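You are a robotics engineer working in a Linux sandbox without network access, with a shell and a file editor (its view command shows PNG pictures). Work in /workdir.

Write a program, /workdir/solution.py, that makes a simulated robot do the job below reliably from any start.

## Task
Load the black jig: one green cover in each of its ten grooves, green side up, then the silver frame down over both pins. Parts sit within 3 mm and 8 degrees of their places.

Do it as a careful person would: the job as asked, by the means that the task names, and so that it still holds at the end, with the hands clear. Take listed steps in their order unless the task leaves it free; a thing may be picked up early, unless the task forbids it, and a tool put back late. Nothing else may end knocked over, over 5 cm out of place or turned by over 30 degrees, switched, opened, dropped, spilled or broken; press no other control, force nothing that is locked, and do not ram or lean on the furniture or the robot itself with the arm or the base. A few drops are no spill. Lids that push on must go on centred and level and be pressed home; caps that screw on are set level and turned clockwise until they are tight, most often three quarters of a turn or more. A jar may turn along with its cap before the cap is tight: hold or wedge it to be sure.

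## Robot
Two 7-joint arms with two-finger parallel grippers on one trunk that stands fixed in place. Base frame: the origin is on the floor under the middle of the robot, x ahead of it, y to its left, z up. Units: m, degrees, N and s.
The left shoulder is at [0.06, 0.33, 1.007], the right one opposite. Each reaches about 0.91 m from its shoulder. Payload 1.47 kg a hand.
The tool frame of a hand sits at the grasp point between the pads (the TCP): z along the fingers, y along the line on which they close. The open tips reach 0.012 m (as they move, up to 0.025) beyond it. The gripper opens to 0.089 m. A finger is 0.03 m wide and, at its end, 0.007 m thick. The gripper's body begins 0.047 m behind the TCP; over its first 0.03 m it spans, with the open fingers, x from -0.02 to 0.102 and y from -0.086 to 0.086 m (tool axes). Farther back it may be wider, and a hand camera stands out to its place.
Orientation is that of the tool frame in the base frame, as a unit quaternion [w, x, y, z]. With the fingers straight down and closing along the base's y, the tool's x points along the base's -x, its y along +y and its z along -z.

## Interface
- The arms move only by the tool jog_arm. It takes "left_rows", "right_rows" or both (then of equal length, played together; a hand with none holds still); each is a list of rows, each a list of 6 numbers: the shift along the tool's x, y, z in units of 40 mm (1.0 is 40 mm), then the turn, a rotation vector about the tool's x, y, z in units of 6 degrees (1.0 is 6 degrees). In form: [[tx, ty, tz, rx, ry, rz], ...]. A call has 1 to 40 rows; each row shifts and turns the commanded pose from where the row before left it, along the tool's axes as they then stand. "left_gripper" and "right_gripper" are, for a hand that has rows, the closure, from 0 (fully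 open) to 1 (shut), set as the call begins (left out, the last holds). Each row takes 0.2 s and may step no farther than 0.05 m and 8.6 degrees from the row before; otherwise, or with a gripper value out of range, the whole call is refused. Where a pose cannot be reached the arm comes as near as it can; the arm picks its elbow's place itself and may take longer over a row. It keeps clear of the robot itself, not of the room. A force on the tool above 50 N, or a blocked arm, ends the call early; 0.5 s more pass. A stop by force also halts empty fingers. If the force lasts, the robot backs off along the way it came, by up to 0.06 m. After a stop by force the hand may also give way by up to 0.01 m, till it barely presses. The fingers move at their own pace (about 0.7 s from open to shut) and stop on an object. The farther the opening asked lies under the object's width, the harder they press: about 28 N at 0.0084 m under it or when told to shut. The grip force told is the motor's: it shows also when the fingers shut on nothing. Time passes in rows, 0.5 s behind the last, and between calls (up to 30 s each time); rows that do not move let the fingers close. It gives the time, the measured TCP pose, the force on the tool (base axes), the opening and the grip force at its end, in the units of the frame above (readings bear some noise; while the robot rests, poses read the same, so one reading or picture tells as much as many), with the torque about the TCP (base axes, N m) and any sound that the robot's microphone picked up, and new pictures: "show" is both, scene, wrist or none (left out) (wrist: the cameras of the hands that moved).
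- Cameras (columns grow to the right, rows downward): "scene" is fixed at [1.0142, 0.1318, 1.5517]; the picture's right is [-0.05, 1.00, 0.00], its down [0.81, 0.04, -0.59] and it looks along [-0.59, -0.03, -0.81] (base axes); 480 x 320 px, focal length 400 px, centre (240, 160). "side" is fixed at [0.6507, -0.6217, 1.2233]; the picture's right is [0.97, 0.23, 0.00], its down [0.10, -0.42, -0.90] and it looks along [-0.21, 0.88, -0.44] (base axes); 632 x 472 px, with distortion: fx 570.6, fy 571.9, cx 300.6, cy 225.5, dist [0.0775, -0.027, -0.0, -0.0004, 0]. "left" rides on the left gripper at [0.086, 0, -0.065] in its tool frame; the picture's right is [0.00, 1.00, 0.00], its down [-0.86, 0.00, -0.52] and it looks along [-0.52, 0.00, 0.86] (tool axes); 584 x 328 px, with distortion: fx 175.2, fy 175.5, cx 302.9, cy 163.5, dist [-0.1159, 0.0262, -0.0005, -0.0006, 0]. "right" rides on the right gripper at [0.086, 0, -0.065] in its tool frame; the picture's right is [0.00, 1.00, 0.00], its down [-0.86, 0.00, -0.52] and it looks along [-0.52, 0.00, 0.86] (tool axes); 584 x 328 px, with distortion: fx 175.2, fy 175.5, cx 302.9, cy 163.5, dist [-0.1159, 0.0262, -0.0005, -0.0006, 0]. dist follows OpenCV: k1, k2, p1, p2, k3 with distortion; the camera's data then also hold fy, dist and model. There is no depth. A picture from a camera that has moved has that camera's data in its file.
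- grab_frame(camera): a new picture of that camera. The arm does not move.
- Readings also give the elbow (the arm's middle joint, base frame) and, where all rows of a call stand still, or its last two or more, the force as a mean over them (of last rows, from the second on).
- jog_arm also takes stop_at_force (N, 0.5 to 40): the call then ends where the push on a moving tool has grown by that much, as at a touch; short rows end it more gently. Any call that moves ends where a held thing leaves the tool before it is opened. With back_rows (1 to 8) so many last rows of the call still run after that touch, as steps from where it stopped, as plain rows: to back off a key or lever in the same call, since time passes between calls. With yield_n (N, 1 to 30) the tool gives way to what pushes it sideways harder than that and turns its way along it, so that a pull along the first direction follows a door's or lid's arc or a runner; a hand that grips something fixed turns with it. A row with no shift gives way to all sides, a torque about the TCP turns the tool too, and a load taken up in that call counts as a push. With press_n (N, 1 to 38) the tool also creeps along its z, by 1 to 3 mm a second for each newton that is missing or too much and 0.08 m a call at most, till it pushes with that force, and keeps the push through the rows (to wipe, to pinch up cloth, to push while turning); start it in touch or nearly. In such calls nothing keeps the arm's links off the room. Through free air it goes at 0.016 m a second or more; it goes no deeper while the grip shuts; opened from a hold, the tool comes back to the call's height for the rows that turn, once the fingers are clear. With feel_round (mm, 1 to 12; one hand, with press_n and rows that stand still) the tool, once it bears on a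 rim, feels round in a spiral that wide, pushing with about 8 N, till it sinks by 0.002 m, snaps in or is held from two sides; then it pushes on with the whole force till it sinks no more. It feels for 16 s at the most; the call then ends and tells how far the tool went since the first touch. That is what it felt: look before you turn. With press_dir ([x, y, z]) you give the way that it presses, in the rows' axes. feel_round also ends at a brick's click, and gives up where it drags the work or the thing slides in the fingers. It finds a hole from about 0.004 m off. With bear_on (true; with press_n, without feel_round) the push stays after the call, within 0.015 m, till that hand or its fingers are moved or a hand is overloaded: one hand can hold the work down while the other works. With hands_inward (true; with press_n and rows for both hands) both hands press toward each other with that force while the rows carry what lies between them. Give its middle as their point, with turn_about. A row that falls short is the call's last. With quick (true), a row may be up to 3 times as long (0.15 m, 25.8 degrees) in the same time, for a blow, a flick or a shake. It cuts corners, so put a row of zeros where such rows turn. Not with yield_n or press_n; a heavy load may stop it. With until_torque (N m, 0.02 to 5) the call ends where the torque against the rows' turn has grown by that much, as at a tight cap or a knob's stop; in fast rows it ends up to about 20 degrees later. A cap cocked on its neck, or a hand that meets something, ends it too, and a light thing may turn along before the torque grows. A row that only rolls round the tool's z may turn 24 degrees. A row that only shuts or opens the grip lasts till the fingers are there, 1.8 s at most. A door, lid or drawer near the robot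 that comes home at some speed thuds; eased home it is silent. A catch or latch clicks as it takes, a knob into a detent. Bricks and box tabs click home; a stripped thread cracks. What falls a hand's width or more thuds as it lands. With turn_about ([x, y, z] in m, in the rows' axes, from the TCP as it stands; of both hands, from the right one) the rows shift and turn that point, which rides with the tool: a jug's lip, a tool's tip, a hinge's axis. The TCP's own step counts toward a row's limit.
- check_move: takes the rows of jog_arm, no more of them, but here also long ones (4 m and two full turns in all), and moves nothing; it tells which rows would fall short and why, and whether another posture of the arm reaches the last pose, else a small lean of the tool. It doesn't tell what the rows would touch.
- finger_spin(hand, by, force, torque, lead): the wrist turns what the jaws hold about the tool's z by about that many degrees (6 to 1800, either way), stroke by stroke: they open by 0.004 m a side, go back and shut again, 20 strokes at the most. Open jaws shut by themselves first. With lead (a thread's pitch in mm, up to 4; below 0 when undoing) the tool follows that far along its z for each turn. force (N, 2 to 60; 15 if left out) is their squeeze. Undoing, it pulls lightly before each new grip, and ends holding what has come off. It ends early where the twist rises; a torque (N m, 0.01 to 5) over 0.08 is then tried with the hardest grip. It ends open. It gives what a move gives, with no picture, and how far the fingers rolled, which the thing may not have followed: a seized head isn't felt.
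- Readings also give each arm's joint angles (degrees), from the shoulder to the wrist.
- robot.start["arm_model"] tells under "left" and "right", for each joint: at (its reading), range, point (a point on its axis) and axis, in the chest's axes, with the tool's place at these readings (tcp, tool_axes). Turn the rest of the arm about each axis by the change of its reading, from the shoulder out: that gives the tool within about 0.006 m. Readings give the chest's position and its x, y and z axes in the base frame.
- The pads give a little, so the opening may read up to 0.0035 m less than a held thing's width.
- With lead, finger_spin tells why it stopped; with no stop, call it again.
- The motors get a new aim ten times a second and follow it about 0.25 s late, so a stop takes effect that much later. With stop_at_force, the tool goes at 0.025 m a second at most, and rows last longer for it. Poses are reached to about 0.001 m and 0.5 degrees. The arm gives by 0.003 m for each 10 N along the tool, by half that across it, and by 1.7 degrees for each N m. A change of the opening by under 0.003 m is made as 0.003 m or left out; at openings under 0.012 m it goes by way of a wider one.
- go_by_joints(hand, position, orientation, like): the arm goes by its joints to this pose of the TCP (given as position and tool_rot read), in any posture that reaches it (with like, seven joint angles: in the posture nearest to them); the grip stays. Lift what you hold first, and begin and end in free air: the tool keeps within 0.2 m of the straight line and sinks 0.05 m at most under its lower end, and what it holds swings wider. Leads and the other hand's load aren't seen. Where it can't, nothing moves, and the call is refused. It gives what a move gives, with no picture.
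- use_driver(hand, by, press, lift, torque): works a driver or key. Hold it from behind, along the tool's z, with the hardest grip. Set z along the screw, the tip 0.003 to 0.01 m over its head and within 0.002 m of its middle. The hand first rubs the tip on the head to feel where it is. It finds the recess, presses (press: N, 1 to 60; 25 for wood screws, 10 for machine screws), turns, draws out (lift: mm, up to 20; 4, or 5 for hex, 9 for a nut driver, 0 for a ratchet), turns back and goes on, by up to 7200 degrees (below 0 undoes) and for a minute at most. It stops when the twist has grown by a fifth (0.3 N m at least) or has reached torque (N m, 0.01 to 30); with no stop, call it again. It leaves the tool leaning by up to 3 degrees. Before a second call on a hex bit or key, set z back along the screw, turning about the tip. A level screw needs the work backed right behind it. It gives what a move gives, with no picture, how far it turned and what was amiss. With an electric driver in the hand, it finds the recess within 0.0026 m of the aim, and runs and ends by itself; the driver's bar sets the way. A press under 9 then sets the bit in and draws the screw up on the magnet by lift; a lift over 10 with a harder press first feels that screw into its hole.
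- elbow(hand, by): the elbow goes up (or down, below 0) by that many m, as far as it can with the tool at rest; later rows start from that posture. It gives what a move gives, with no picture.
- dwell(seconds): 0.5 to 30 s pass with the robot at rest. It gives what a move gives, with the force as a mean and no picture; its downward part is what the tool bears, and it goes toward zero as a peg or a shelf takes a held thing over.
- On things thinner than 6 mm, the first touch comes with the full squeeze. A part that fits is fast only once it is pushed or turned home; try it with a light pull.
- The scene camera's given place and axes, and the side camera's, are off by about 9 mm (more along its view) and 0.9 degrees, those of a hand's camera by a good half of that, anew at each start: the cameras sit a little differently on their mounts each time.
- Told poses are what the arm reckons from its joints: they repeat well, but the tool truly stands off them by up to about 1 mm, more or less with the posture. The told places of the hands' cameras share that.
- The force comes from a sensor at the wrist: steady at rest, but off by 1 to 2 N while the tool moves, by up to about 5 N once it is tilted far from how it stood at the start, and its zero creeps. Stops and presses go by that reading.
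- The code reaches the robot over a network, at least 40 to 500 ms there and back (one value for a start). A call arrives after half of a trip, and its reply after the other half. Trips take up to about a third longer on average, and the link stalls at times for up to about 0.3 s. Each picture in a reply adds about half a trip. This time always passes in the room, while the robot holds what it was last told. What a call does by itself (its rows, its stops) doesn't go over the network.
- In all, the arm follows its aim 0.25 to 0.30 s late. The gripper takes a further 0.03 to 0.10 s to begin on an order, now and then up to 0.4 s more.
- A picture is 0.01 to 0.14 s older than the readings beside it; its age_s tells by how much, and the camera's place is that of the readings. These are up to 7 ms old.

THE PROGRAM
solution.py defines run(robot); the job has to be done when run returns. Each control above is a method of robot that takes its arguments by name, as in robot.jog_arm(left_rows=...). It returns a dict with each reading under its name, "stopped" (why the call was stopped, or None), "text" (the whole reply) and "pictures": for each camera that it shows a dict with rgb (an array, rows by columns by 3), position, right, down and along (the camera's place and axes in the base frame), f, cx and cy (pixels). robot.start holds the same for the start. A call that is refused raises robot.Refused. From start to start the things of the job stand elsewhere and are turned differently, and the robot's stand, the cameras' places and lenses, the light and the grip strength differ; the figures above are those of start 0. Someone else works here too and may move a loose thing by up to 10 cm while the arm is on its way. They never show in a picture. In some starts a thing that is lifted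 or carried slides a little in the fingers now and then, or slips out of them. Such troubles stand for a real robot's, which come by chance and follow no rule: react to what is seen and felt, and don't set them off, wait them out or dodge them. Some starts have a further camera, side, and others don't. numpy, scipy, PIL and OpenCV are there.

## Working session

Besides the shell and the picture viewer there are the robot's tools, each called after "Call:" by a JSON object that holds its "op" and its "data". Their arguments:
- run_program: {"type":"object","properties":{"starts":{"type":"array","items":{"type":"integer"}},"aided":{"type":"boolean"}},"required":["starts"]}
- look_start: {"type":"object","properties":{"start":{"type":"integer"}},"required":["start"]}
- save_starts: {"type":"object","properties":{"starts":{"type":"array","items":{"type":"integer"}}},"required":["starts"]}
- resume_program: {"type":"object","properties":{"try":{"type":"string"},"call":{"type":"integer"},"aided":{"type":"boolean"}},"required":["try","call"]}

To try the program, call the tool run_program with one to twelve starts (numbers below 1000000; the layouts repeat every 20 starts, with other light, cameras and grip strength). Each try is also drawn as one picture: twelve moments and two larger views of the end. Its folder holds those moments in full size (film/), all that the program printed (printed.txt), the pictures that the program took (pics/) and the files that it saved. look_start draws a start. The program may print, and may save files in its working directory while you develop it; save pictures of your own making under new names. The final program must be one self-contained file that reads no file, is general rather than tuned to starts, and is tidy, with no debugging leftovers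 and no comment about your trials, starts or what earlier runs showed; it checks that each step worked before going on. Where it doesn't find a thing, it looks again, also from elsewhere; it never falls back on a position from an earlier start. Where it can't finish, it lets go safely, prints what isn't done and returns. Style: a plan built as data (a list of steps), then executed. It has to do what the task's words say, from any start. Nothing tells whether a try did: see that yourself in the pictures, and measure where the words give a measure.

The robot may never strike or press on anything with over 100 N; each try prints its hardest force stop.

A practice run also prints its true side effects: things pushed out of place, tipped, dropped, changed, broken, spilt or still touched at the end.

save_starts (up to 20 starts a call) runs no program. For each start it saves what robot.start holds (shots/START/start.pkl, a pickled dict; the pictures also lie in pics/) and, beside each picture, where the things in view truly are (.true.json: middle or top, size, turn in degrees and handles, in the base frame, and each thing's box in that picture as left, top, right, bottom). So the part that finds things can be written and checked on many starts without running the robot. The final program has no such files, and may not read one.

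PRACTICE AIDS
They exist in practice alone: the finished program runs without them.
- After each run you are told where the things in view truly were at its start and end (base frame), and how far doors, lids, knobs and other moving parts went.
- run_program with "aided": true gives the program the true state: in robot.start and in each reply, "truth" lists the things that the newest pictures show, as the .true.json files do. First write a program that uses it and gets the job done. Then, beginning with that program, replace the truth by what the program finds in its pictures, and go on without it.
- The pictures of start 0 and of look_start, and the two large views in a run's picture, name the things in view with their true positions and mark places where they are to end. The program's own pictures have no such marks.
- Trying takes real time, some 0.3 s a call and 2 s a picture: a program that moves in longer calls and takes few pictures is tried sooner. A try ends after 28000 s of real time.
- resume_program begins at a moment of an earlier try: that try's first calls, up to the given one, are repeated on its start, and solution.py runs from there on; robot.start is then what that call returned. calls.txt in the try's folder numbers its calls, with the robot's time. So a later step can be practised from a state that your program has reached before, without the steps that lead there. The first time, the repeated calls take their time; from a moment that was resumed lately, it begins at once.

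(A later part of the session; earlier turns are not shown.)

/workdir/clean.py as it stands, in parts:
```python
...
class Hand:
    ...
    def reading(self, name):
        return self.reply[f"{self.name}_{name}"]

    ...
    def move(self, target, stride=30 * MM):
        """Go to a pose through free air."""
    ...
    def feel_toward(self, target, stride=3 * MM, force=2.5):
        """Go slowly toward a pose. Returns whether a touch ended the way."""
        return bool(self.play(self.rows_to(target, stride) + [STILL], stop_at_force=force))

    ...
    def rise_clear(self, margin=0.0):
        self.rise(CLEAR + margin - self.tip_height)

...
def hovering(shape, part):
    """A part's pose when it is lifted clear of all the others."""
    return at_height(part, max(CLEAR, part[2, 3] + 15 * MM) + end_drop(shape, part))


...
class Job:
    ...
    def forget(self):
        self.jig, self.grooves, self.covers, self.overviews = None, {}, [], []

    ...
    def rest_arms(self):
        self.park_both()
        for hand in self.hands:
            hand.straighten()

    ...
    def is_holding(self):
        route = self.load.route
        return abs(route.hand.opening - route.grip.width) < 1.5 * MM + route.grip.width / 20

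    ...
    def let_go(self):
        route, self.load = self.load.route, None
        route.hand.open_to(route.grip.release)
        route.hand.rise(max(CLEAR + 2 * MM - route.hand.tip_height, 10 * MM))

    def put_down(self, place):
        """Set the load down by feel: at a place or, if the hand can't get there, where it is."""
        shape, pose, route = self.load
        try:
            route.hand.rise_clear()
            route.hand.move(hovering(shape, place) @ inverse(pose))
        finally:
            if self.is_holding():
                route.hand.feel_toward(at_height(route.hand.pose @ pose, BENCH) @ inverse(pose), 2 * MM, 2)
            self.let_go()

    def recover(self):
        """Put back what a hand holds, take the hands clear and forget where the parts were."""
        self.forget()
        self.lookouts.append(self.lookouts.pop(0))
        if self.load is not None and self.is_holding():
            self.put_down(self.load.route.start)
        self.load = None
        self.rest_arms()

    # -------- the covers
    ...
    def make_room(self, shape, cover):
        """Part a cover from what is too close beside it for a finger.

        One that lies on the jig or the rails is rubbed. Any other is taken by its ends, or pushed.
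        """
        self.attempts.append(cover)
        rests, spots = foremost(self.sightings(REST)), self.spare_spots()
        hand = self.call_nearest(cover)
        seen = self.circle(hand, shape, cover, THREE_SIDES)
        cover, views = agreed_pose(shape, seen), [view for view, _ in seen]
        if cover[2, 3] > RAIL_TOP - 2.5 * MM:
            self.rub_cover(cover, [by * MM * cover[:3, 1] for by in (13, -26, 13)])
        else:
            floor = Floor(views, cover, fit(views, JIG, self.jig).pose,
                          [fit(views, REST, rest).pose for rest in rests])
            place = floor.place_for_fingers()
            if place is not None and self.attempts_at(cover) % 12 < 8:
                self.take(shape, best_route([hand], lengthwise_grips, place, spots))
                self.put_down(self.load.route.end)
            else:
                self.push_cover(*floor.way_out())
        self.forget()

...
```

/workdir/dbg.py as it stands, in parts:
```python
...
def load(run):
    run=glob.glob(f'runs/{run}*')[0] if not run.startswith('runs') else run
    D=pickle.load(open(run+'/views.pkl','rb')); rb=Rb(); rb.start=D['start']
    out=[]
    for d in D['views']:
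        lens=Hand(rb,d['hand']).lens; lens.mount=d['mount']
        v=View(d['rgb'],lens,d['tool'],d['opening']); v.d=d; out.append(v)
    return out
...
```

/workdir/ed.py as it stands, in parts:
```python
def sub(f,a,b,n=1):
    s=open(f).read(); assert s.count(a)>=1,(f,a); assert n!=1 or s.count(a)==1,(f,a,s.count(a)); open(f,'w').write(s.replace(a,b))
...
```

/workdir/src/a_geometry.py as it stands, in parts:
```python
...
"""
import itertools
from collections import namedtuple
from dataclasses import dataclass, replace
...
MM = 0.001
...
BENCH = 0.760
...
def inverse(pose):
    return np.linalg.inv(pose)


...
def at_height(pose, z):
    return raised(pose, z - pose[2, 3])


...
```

```bash
cd /workdir; cat src/c_hands.py src/d_routes.py; cat src/z_debug.py; cat src/x_inject.py
```

```text
# ---------------------------------------------------------------- the hands

STILL = [0.0] * 6
ROW_UNITS = (40, 40, 40, 6, 6, 6)
MOST_ROWS = 40

# Where the fingertips stand for a look: so far before the place, and so far above all the parts.
Stance = namedtuple("Stance", "yaw lean back height")


def row_between(first, second):
    return (twist_between(first, second) / ROW_UNITS).tolist()


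class Hand:
    """One arm with its gripper and its camera."""

    def __init__(self, robot, name):
        self.robot, self.name, self.reply = robot, name, robot.start
        model = robot.start["arm_model"][name]
        self.shoulder = np.add(robot.start["chest position"], model["point"][1])
        self.wrist_sense = np.sign(model["axis"][6][2])
        self.height_error, self.parked_posture = 0.0, None
        self.lens = Lens(robot.start["pictures"][name], self.pose)
        self.told_mount = self.lens.mount

    def reading(self, name):
        return self.reply[f"{self.name}_{name}"]

    @property
    def pose(self):
        w, x, y, z = self.reading("tool_rot")
        return rigid(np.subtract(self.reading("position"), (0, 0, self.height_error)),
                     Rotation.from_quat((x, y, z, w)).as_rotvec(degrees=True))

    @property
    def opening(self):
        return self.reading("gripper_width")

    @property
    def tip_height(self):
        return tip_height(self.pose, self.opening)

    def distance_to(self, place):
        return np.linalg.norm(place[:3, 3] - self.shoulder)

    def outward(self, tool):
        dx, dy = tool[:2, 3] - self.shoulder[:2]
        return np.degrees(np.arctan2(dy, dx))

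    def wrist_of(self, tool):
        return moved(tool, (0, 0, -WRIST_BEHIND)) - self.shoulder

    def stretch(self, tool):
        x, y, z = self.wrist_of(tool)
        return np.hypot(np.hypot(x, y) - WRIST_ASIDE, z)

    def strain(self, tool):
        """How awkward a tool pose is: near 0 when easy, infinite when out of reach."""
        stretch = (self.stretch(tool) - EASY_STRETCH) / (FULL_STRETCH - EASY_STRETCH)
        twist = abs(wrapped(heading(tool) - self.outward(tool))) / WRIST_TURN
        return np.inf if max(stretch, twist) > 1 else 2 * max(0.0, stretch) + twist ** 2

    def within_reach(self, tool):
        """The pose, drawn level toward the shoulder as far as easy reach needs."""
        inward = -self.wrist_of(tool) * (1, 1, 0)
        while self.stretch(tool) > EASY_STRETCH:
            tool = shifted(tool, inward / 200)
        return tool

    def rows_to(self, target, stride):
        """A straight line to a pose; the hand swings round on the side that its wrist allows."""
        start = self.pose
        wrist, outward = self.wrist_sense * self.reading("joint angles")[6], self.outward(target)
        swing = outward + wrapped(heading(target) - outward) - wrist - wrapped(heading(start) - wrist)
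        lean = twist_between(rigid(turn=(0, 0, swing)) @ start, target)[3:]
        shift = target[:3, 3] - start[:3, 3]
        count = 1 + int(max(np.linalg.norm(shift) / stride, (abs(swing) + np.linalg.norm(lean)) / 7))
        path = []
        for share in np.linspace(0, 1, count + 1):
            path.append(rigid(turn=(0, 0, share * swing)) @ start @ rigid(turn=share * lean))
            path[-1][:3, 3] = start[:3, 3] + share * shift
        return [row_between(*pair) for pair in zip(path, path[1:])]

    def play(self, rows, **options):
        """Returns why the rows were stopped, or None."""
        for first in range(0, len(rows), MOST_ROWS):
            part = {f"{self.name}_rows": rows[first:first + MOST_ROWS]}
            self.reply = self.robot.jog_arm(**part, **options)
            if self.reply["stopped"]:
                return self.reply["stopped"]
        return None

    def move(self, target, stride=30 * MM):
        """Go to a pose through free air."""
        for _ in range(3):
            stopped = self.play(self.rows_to(target, stride) + [STILL])
            if stopped:
                raise Trouble(f"the {self.name} hand was stopped ({stopped})")
            if is_near(self.pose, target, 4 * MM, 2):
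                return
        raise Trouble(f"the {self.name} hand did not get where it was sent")

    def settle(self, target):
        """Take out what is left of the error near a pose."""
        for _ in range(5):
            if is_near(self.pose, target, 0.45 * MM, 0.4):
                return
            self.move(target)

    def feel_toward(self, target, stride=3 * MM, force=2.5):
        """Go slowly toward a pose. Returns whether a touch ended the way."""
        return bool(self.play(self.rows_to(target, stride) + [STILL], stop_at_force=force))

    def rub(self, shifts):
        """Press lightly along the fingers and slide by each of some shifts in turn."""
        rows = [STILL] * 5
        for shift in shifts:
            count = 1 + int(np.linalg.norm(shift) / (2 * MM))
            rows += [row_between(self.pose, shifted(self.pose, shift / count))] * count
        self.play(rows + [STILL] * 3, press_n=4, stop_at_force=15)

    def rise(self, by):
        if by > 0:
            self.move(raised(self.pose, by), 12 * MM)

    def rise_clear(self, margin=0.0):
        self.rise(CLEAR + margin - self.tip_height)

    def straighten(self):
        """Give a parked arm back the posture that it first parked in, from which it drifts with use."""
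        posture = self.reading("joint angles")
        if self.parked_posture is None:
            self.parked_posture = posture
        elif np.abs(np.subtract(posture, self.parked_posture)).max() > 45:
            self.reply = self.robot.go_by_joints(
                hand=self.name, position=self.reading("position"), orientation=self.reading("tool_rot"),
                like=self.parked_posture)

    def open_to(self, opening):
        closure = float(np.clip(1 - opening / FULL_OPENING, 0, 1))
        self.play([STILL] * 4, **{f"{self.name}_gripper": closure})

    def look(self):
        self.play([STILL], show="wrist")
        return View(self.reply["pictures"][self.name]["rgb"], self.lens, self.pose, self.opening)

    def look_at(self, place, stance):
        """Look at a place with the fingers open."""
        if self.opening < FULL_OPENING - 3 * MM:
            self.open_to(FULL_OPENING)
        height = max(CLEAR, place[2, 3] + 35 * MM) + stance.height
        tips = level(*place[:2, 3], height, stance.yaw) @ rigid((-stance.back, 0, 0))
        self.move(self.within_reach(tool_for(tips, stance.lean, FULL_OPENING)), 40 * MM)
        return self.look()


# ---------------------------------------------------------------- grips and routes

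# tool: the tool's pose in the part's frame; width: what the fingers close on; approach, squeeze and
# release: the openings asked before, while and after holding; cost: how little the grip is liked.
Grip = namedtuple("Grip", "tool width approach squeeze release cost")
Route = namedtuple("Route", "cost hand grip start end")
COVER_LEANS = (12, 18, 24, 30, 36)


def cover_grip(cover, ahead, depth, lean, cost=0.0):
    """The fingertips' corner goes so far ahead of a cover's middle, and so far under its underside."""
    corner = rigid((ahead, 0, max(-depth, BENCH + 0.2 * MM - cover[2, 3])))
    return Grip(tool_for(corner, lean, COVER_WIDTH), COVER_WIDTH, 24 * MM, 8.9 * MM, 17.8 * MM, cost)


def cover_grips(cover, attempt):
    """Grips across a cover; each new attempt takes it at another place."""
    ahead = (-6 * MM, 10 * MM, -18 * MM)[attempt % 3]
    return [cover_grip(cover, ahead, 1.5 * MM, lean, 0.4 * rank) for rank, lean in enumerate(COVER_LEANS)]


def end_cover_grips(cover, attempt):
    """Grips for the two grooves beside the pins, where the fingers must keep off the middle."""
    return [cover_grip(cover, max(10, 4.5 + 17 * np.tan(np.radians(lean))) * MM + attempt % 3 * 3 * MM,
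                       0, lean, 0.4 * rank) for rank, lean in enumerate(COVER_LEANS)]


def lengthwise_grips(*_):
    """Upright fingers on a cover's two ends, about a place whose x lies across the cover."""
    tool = tool_for(rigid((-FINGER_HALF_WIDTH, 0, 0.5 * MM)), 0, COVER_LENGTH)
    return [Grip(tool, COVER_LENGTH, COVER_LENGTH + 10 * MM, COVER_LENGTH - 7 * MM, COVER_LENGTH + 6 * MM, 0)]


def pushing_grips(*_):
    """Shut and upright fingers, just above a place."""
    return [Grip(tool_for(rigid((-FINGER_HALF_WIDTH, 0, MM)), 0, 0), 0, 0, 0, 0, 0)]


def turning_grip(lean):
    """A grip on a cover's end, with the camera lowered."""
    tool = tool_for(rigid((24 * MM, 0, 0.2 * MM)), lean, COVER_WIDTH) @ rigid((-2 * FINGER_HALF_WIDTH, 0, 0))
    return Grip(tool, COVER_WIDTH, 24 * MM, 8.9 * MM, 36 * MM, 0)


def frame_grips(frame, attempt):
    """Grips across the frame or on a side bar, by turns, and for a longer reach on an end bar.

    A frame that leans on something is first tried by its higher side bar.
    """
    leans = abs(roll(frame)) > 6
    if attempt // 2 % 2 == leans:
        width, side = FRAME_WIDTH, 0
    else:
        width, side = FRAME_SIDE_BAR, np.sign(roll(frame)) if leans else (-1) ** attempt
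    grips, along, across = [], (0, 25 * MM, -25 * MM)[attempt % 3], side * (FRAME_WIDTH - width) / 2
    for rank, lean in enumerate((0, 10, 20)):
        corner = rigid((along - FINGER_HALF_WIDTH * (1 - lean / 30), across, 1.5 * MM))
        approach = width + (10 * MM if side else 16 * MM)
        grips.append(Grip(tool_for(corner, lean, width), width, approach, 0, width + 10 * MM, 0.3 * rank))
    for (rank, lean), end in itertools.product(enumerate((20, 28, 36)), (1, -1)):
        corner = level(end * PIN_PLACE, 0, 1.5 * MM, 90) @ rigid((-7 * MM, 0, 0))
        tool = tool_for(corner, lean, FRAME_END_BAR)
        grips.append(Grip(tool, FRAME_END_BAR, 30 * MM, 0, 27 * MM, 2.5 + 0.4 * rank))
    return grips


def best_route(hands, grips_for, source, goals, attempt=0):
    """The easiest way for one hand to take a part from a pose to one of some others."""
    ends = [end for goal in goals for end in both_ways(goal)]
    routes = [Route(grip.cost + hand.strain(start @ grip.tool) + hand.strain(end @ grip.tool),
                    hand, grip, start, end)
              for start in both_ways(source)
              for hand, grip, end in itertools.product(hands, grips_for(start, attempt), ends)]
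    routes = [route for route in routes if np.isfinite(route.cost)]
    if not routes:
        raise Trouble("no hand can take a part to its place")
    return min(routes, key=lambda route: route.cost)


def hovering(shape, part):
    """A part's pose when it is lifted clear of all the others."""
    return at_height(part, max(CLEAR, part[2, 3] + 15 * MM) + end_drop(shape, part))


# ================= practice logging (not part of the final program)
import pickle, sys, time as _time, traceback
_LOG, _VIEWS, _OUT = [], [], open("debug.txt", "w")
_STATE = {"truth": [], "t": 0, "calls": 0}
def _say(*a):
    print(f"[{_STATE['t']:.0f}s c{_STATE['calls']}]", *a, file=_OUT, flush=True)
def _r(x, n=1):
    return np.round(np.asarray(x, float), n).tolist()
_NAMES = {"jig": "black grooved jig", "frame": "hold-down frame", "cover": "green cover", "upturned cover": "green cover", "rest": "ribbed cover rest"}
def _true(shape, pose, truth=None):
    ts = [t for t in (truth if truth is not None else _STATE["truth"]) if t["name"] == _NAMES[shape.name]]
    if not ts: return ""
    t = min(ts, key=lambda t: np.linalg.norm(np.array(t["centre"][:2]) - pose[:2, 3]))
    return f"err {_r((pose[:3,3]-[*t['centre'][:2], t['foot_top_z'][0]])*1e3)} {wrapped(heading(pose)-t['yaw'],180):.1f} tilt {t['tilt']}"
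_play = Hand.play
def _play2(self, rows, **o):
    s = _play(self, rows, **o)
    _STATE["t"] = self.reply["time_s"]; _STATE["calls"] += 1 + (len(rows) - 1) // 40
    if self.reply.get("truth"):
        _STATE["truth"] = self.reply["truth"]
        for t in self.reply["truth"]:
            if t["name"] in ("black grooved jig", "hold-down frame", "ribbed cover rest"):
                p = np.r_[t["centre"], t["yaw"] / 1000]; o = _STATE.get(t["name"], p); _STATE[t["name"]] = p
                if np.abs(p - o).max() > 0.0015 and t["centre"][2] < 0.78: _say("MOVED", t["name"], _r((p - o) * 1e3))
    if self.reply.get("sound"): _say("SOUND", self.reply["sound"])
    if "hear" in self.reply["text"] or "sound" in self.reply["text"]: _say("TEXT", [l for l in self.reply["text"].split("\n") if "hear" in l or "sound" in l])
    if s: _say("STOP", self.name, _r(self.pose[:3, 3], 4), "tip", round(self.tip_height, 4), self.reading("ft_force"), self.opening, s[:150])
    return s
Hand.play = _play2
_look = Hand.look
def _look2(self):
    v = _look(self); v.number = len(_VIEWS)
    _VIEWS.append(dict(hand=self.name, rgb=np.asarray(self.reply["pictures"][self.name]["rgb"], np.uint8), tool=v.tool, opening=v.opening,
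                       mount=self.lens.mount, truth=self.reply.get("truth"), by=sys._getframe(1).f_code.co_name, call=_STATE["calls"], q=self.reading("joint angles")))
    _say("look", v.number, self.name, _VIEWS[-1]["by"], _r(v.tool[:3, 3], 3), f"yaw {heading(v.tool):.0f} lean {tilt(v.tool):.0f} w {self.opening} F {self.reading('grasp_force')}", _r(self.reading("joint angles"), 0), "elbow", _r(self.reading("elbow"), 2))
    return v
Hand.look = _look2
_fit = fit
def fit(views, shape, guess, freedom=LYING, radius=6):
    f = _fit(views, shape, guess, freedom, radius)
    by = sys._getframe(1).f_code.co_name
    if by not in ("<listcomp>", "search_whole", "search", "find_covers", "groove_state"):
        _say("   fit", by, shape.name, "v", views[0].number, _r(f.pose[:3, 3], 4), f"{heading(f.pose):.1f} tilt {tilt(f.pose):.1f} moved", _r(twist_between(guess, f.pose), 2), f"s{f.support:.2f} v{f.shown:.2f}", _true(shape, f.pose))
    return f
_tri = triangulate
def triangulate(shape, seen, guess, freedom, mount_play=MOUNT_FIXED):
    lens = seen[0][0].lens; told = lens.mount; pose, m = _tri(shape, seen, guess, freedom, mount_play)
    _say("TRI", shape.name, len(seen), _r((lens.mount - told)[:3, 3] * 1e3, 2), _r(twist_between(told, lens.mount)[3:], 2), "misfit", round(m, 2), _r(pose[:3, 3], 4), f"{heading(pose):.1f} tilt {tilt(pose):.1f}", _true(shape, pose))
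    return pose, m
_gs = groove_state
def groove_state(view, groove):
    s = _gs(view, groove)
    if s == UNSEATED or sys._getframe(1).f_code.co_name == "load_groove": _say("   groove", _r(groove[:2, 3], 3), s, _true(COVER, groove))
    return s
def _trace(name):
    old = getattr(Job, name)
    def new(self, *a):
        _say("DO", name, *[getattr(x, "name", None) or (_r(x[:3, 3] if x.ndim == 2 else x, 3) if isinstance(x, np.ndarray) else "") for x in a]); return old(self, *a)
    setattr(Job, name, new)
for _n in ("pick", "take", "put_down", "tidy_jig", "rub_cover", "push_cover", "make_room", "set_aside", "turn_over", "frame_has_landed", "examine"): _trace(_n)
_recover = Job.recover
def _recover2(self):
    _say("RECOVER"); return _recover(self)
Job.recover = _recover2
_init = Trouble.__init__
def _init2(self, *a):
    _say("TROUBLE", *a); Exception.__init__(self, *a)
Trouble.__init__ = _init2
_run = run
def run(robot):
    try:
        _run(robot)
    except Exception:
        print(traceback.format_exc()[-900:])
    finally:
        pickle.dump(dict(views=_VIEWS, start=robot.start), open("views.pkl", "wb"))

# practice harness: let go of chosen loads on the way, to exercise the recovery
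import random
_move = Hand.move
_INJ = dict(job=None, carries=0, left=int(INJECT), seen=None, rng=random.Random())
_jinit = Job.__init__
def _jinit2(self, robot):
    _jinit(self, robot); _INJ["job"] = self
Job.__init__ = _jinit2
def _move2(self, target, stride=30 * MM):
    job, rng = _INJ["job"], _INJ["rng"]
    load = job.load if job else None
    if load and sys._getframe(1).f_code.co_name == "bring_to_jig" and _INJ["left"] > 0 and rng.random() < (FRAME_P if load.shape is FRAME else COVER_P):
        if load.shape is FRAME or _INJ["left"] > 1 or not FRAME_P:
            _INJ["left"] -= 1
            rows = self.rows_to(target, 12 * MM); k = rng.randrange(len(rows))
            self.play(rows[:k] + []) if k else None
            _say("INJECT", load.shape.name, _r(self.pose[:3, 3], 3))
            self.play(rows[k:] + [STILL], **{f"{self.name}_gripper": 1 - (load.route.grip.width + 0.008) / FULL_OPENING})
            self.open_to(load.route.grip.squeeze)
            self.look()
            for t in self.reply["truth"] or []:
                if t["name"] == _NAMES[load.shape.name] and (t["tilt"] > 3 or round(t["centre"][2], 3) not in (0.774, 0.776)): _say("   LIES", t["centre"], t["yaw"], t["tilt"])
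            raise Trouble("injected drop")
    return _move(self, target, stride)
Hand.move = _move2
```

```bash
cd /workdir; awk '/^\[(13[0-9][0-9]|1400)s/' runs/031_start40/debug.txt | cut -c1-220 | head -70; ls runs/031_start40; sed -n 596,612p runs/031_start40/calls.txt | cut -c1-250
```

```text
[1307s c583] look 155 left look_at [0.619, 0.342, 0.95] yaw 0 lean 24 w 0.0884 F 0.1 [43.0, 5.0, -44.0, 124.0, 8.0, 28.0, -7.0] elbow [0.13, 0.31, 1.3]
[1312s c585] look 156 left look_at [0.656, 0.206, 0.825] yaw 15 lean 18 w 0.0884 F 0.1 [48.0, 34.0, -37.0, 110.0, 21.0, 29.0, 16.0] elbow [0.22, 0.2, 1.23]
[1312s c585]    fit follow_jig jig v 156 [0.7087, 0.2198, 0.76] 105.0 tilt 0.0 moved [-0.24, -0.08, -0.0, 0.0, 0.0, -0.07] s0.79 v1.00 err [0.7, -1.2, -0.0] 0.0 tilt 0
[1312s c585] DO pick cover  [0.621, 0.172, 0.772] 
[1318s c588] look 157 left sight [0.633, 0.187, 0.83] yaw 50 lean 12 w 0.0244 F 0.0 [57.0, 39.0, -47.0, 102.0, 22.0, 46.0, 53.0] elbow [0.21, 0.17, 1.21]
[1318s c588] DO examine cover [0.621, 0.172, 0.772]
[1327s c591] look 158 left look_at [0.622, 0.171, 0.828] yaw -81 lean 14 w 0.0888 F 0.1 [19.0, 28.0, -8.0, 105.0, 24.0, 44.0, -85.0] elbow [0.24, 0.28, 1.24]
[1331s c593] look 159 left look_at [0.595, 0.177, 0.829] yaw -11 lean 20 w 0.0888 F 0.0 [47.0, 21.0, -29.0, 126.0, 23.0, 17.0, -11.0] elbow [0.18, 0.24, 1.26]
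[1335s c595] look 160 left look_at [0.622, 0.173, 0.828] yaw 50 lean 14 w 0.0888 F 0.1 [63.0, 40.0, -51.0, 105.0, 24.0, 44.0, 54.0] elbow [0.19, 0.16, 1.21]
[1335s c595] TRI cover 3 [-0.0, 0.0, -0.0] [-0.0, 0.0, -0.0] misfit 0.3 [0.6186, 0.1709, 0.7652] 48.2 tilt 15.2 err [-0.4, -1.1, 7.2] -1.8 tilt 20
[1343s c598] STOP left [0.6339, 0.1892, 0.7896] tip 0.7638 [-0.6, -0.8, 1.2] 0.0236 stopped in row 16 (left hand): the force on the tool changed by as much as was asked; the commanded pose now lies on the row's line, as 
[1350s c604] TROUBLE the cover is not in the fingers
[1350s c604] RECOVER
[1360s c608] look 161 right look_at [0.598, -0.24, 0.95] yaw 0 lean 24 w 0.0888 F 0.1 [-52.0, 4.0, 63.0, 126.0, -16.0, 29.0, 22.0] elbow [0.12, -0.34, 1.3]
[1366s c610] TEXT ['heard: thud']
[1370s c612] look 162 left look_at [0.619, 0.341, 0.952] yaw 0 lean 24 w 0.0888 F 0.1 [107.0, -13.0, -107.0, 123.0, -23.0, 31.0, 16.0] elbow [0.13, 0.39, 1.29]
[1375s c614] look 163 left look_at [0.656, 0.206, 0.824] yaw 15 lean 18 w 0.0888 F 0.0 [156.0, -36.0, -138.0, 107.0, -53.0, 39.0, 65.0] elbow [0.26, 0.38, 1.22]
[1375s c614]    fit follow_jig jig v 163 [0.7085, 0.2201, 0.76] 105.1 tilt 0.0 moved [-0.22, 0.06, 0.0, 0.0, 0.0, -0.0] s0.80 v1.00 err [0.5, -0.9, 0.0] 0.1 tilt 0
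[1375s c614] DO pick cover  [0.638, 0.23, 0.772] 
[1383s c617] look 164 left sight [0.645, 0.248, 0.829] yaw 70 lean 12 w 0.0236 F 0.0 [156.0, -40.0, -135.0, 97.0, -46.0, 61.0, 109.0] elbow [0.27, 0.39, 1.21]
[1383s c617] DO examine cover [0.638, 0.23, 0.772]
[1392s c620] look 165 left look_at [0.639, 0.228, 0.828] yaw -75 lean 14 w 0.0888 F 0.1 [130.0, -61.0, -106.0, 101.0, -54.0, 59.0, -37.0] elbow [0.27, 0.5, 1.13]
[1396s c622] look 166 left look_at [0.613, 0.232, 0.829] yaw -5 lean 20 w 0.0888 F 0.1 [131.0, -37.0, -118.0, 120.0, -65.0, 34.0, 50.0] elbow [0.22, 0.45, 1.22]
[1400s c624] look 167 left look_at [0.639, 0.231, 0.827] yaw 55 lean 14 w 0.0888 F 0.1 [154.0, -40.0, -131.0, 101.0, -52.0, 57.0, 101.0] elbow [0.27, 0.39, 1.21]
[1400s c624] TRI cover 3 [-0.0, 0.0, -0.0] [-0.0, 0.0, -0.0] misfit 0.55 [0.6356, 0.2269, 0.7601] 64.0 tilt 1.8 err [0.6, -0.1, 0.1] -0.0 tilt 0
calls.txt
debug.txt
film
film.png
pics
printed.txt
solution.py
views.pkl
596 1330.8 s jog_arm
597 1333.9 s jog_arm
598 1334.8 s jog_arm
599 1337.4 s jog_arm
600 1338.8 s jog_arm
601 1342.7 s jog_arm
602 1343.8 s jog_arm
603 1345.0 s jog_arm
604 1346.1 s jog_arm
605 1347.3 s jog_arm
606 1348.5 s jog_arm
607 1350.4 s jog_arm
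608 1352.4 s jog_arm
609 1355.7 s jog_arm
610 1358.6 s jog_arm
611 1359.5 s jog_arm
612 1364.1 s jog_arm
```

```bash
cd /workdir; cat ed.py; head -30 src/a_geometry.py; cat > t40.py <<'EOF'
from ed import *
sub(E, '''    def put_down(self, place):
        """Set the load down by feel: at a place or, if the hand can't get there, where it is."""
        shape, pose, route = self.load
        try:
            route.hand.rise_clear()
            route.hand.move(hovering(shape, place) @ inverse(pose))
        finally:
            if self.is_holding():
                route.hand.feel_toward(at_height(route.hand.pose @ pose, BENCH) @ inverse(pose), 2 * MM, 2)
            self.let_go()

    def recover(self):
        """Put back what a hand holds, take the hands clear and forget where the parts were."""
        self.forget()
        self.lookouts.append(self.lookouts.pop(0))
        if self.load is not None and self.is_holding():
            self.put_down(self.load.route.start)
        self.load = None
        self.rest_arms()
''', '''    def carry_to(self, place):
        shape, pose, route = self.load
        route.hand.rise_clear()
        route.hand.move(hovering(shape, place) @ inverse(pose))

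    def put_down(self):
        """Lower the load by feel and let it go. Only fingers that are quite shut are surely empty."""
        _, pose, route = self.load
        if route.hand.opening > 2 * MM:
            route.hand.feel_toward(at_height(route.hand.pose @ pose, BENCH) @ inverse(pose), 2 * MM, 2)
        self.let_go()

    def deliver(self):
        self.carry_to(self.load.route.end)
        self.put_down()

    def recover(self):
        """Put back what a hand may still hold, take the hands clear and forget where the parts were."""
        self.forget()
        self.lookouts.append(self.lookouts.pop(0))
        if self.load is not None:
            try:
                self.carry_to(self.load.route.start)
            finally:
                self.put_down()
        self.rest_arms()
''')
s = open(E).read()
print(s.count("self.put_down(self.load.route.end)"))
open(E, "w").write(s.replace("self.put_down(self.load.route.end)", "self.deliver()"))
sub(C, '''            self.reply = self.robot.go_by_joints(
                hand=self.name, position=self.reading("position"), orientation=self.reading("tool_rot"),
                like=self.parked_posture)
''', '''            with contextlib.suppress(self.robot.Refused):
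                self.reply = self.robot.go_by_joints(
                    hand=self.name, position=self.reading("position"), orientation=self.reading("tool_rot"),
                    like=self.parked_posture)
''')
sub(A, "import itertools\n", "import contextlib\nimport itertools\n")
EOF
cp -r src src_v5; python3 t40.py; grep -n "put_down\|deliver" src/*.py; cat build.sh inj.sh
```

```text
def sub(f,a,b,n=1):
    s=open(f).read(); assert s.count(a)>=1,(f,a); assert n!=1 or s.count(a)==1,(f,a,s.count(a)); open(f,'w').write(s.replace(a,b))
A,B,C,D,E='src/a_geometry.py','src/b_vision.py','src/c_hands.py','src/d_routes.py','src/e_job.py'
"""Load the black jig: a green cover into each of its ten grooves, then the frame over both pins.

Everything is found with the hand cameras, by fitting the outlines of the parts to the pictures.
Poses are 4 x 4 matrices, lengths are in metres and angles in degrees.
"""
import itertools
from collections import namedtuple
from dataclasses import dataclass, replace
from typing import Callable

import cv2
import numpy as np
from scipy.spatial.transform import Rotation

MM = 0.001

# Heights. Each hand feels for the bench and then reckons it to be at BENCH.
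BENCH = 0.760
PLATE_TOP = BENCH + 3.5 * MM  # the covers' rest is a plate with two rails
RAIL_TOP = BENCH + 12 * MM
JIG_TOP = BENCH + 15 * MM
COVER_SEAT = BENCH + 13 * MM
FRAME_SEAT = BENCH + 18 * MM  # the top of the seated covers
PIN_TOP = BENCH + 35 * MM
CLEAR = PIN_TOP + 8 * MM

# The parts. A part's pose is that of the middle of its underside, with x along its length.
GROOVES = 10
GROOVE_PITCH = 14.8 * MM
COVER_LENGTH, COVER_WIDTH = 62 * MM, 13.2 * MM
4
src/e_job.py:311:    def put_down(self):
src/e_job.py:318:    def deliver(self):
src/e_job.py:320:        self.put_down()
src/e_job.py:330:                self.put_down()
src/e_job.py:462:                self.deliver()
src/e_job.py:474:        self.deliver()
src/e_job.py:489:        self.deliver()
src/e_job.py:554:            self.deliver()
src/z_debug.py:62:for _n in ("pick", "take", "put_down", "tidy_jig", "rub_cover", "push_cover", "make_room", "set_aside", "turn_over", "frame_has_landed", "examine"): _trace(_n)
#!/bin/bash
cd /workdir
cat src/a_geometry.py src/b_vision.py src/c_hands.py src/d_routes.py src/e_job.py > clean.py
if [ "$1" = clean ]; then cp clean.py solution.py; else cat clean.py src/z_debug.py > solution.py; fi
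python -m py_compile solution.py && wc -l solution.py
#!/bin/bash
./build.sh >/dev/null; (echo "INJECT, COVER_P, FRAME_P = $1, $2, $3"; cat src/x_inject.py) >> solution.py; python -m py_compile solution.py
```

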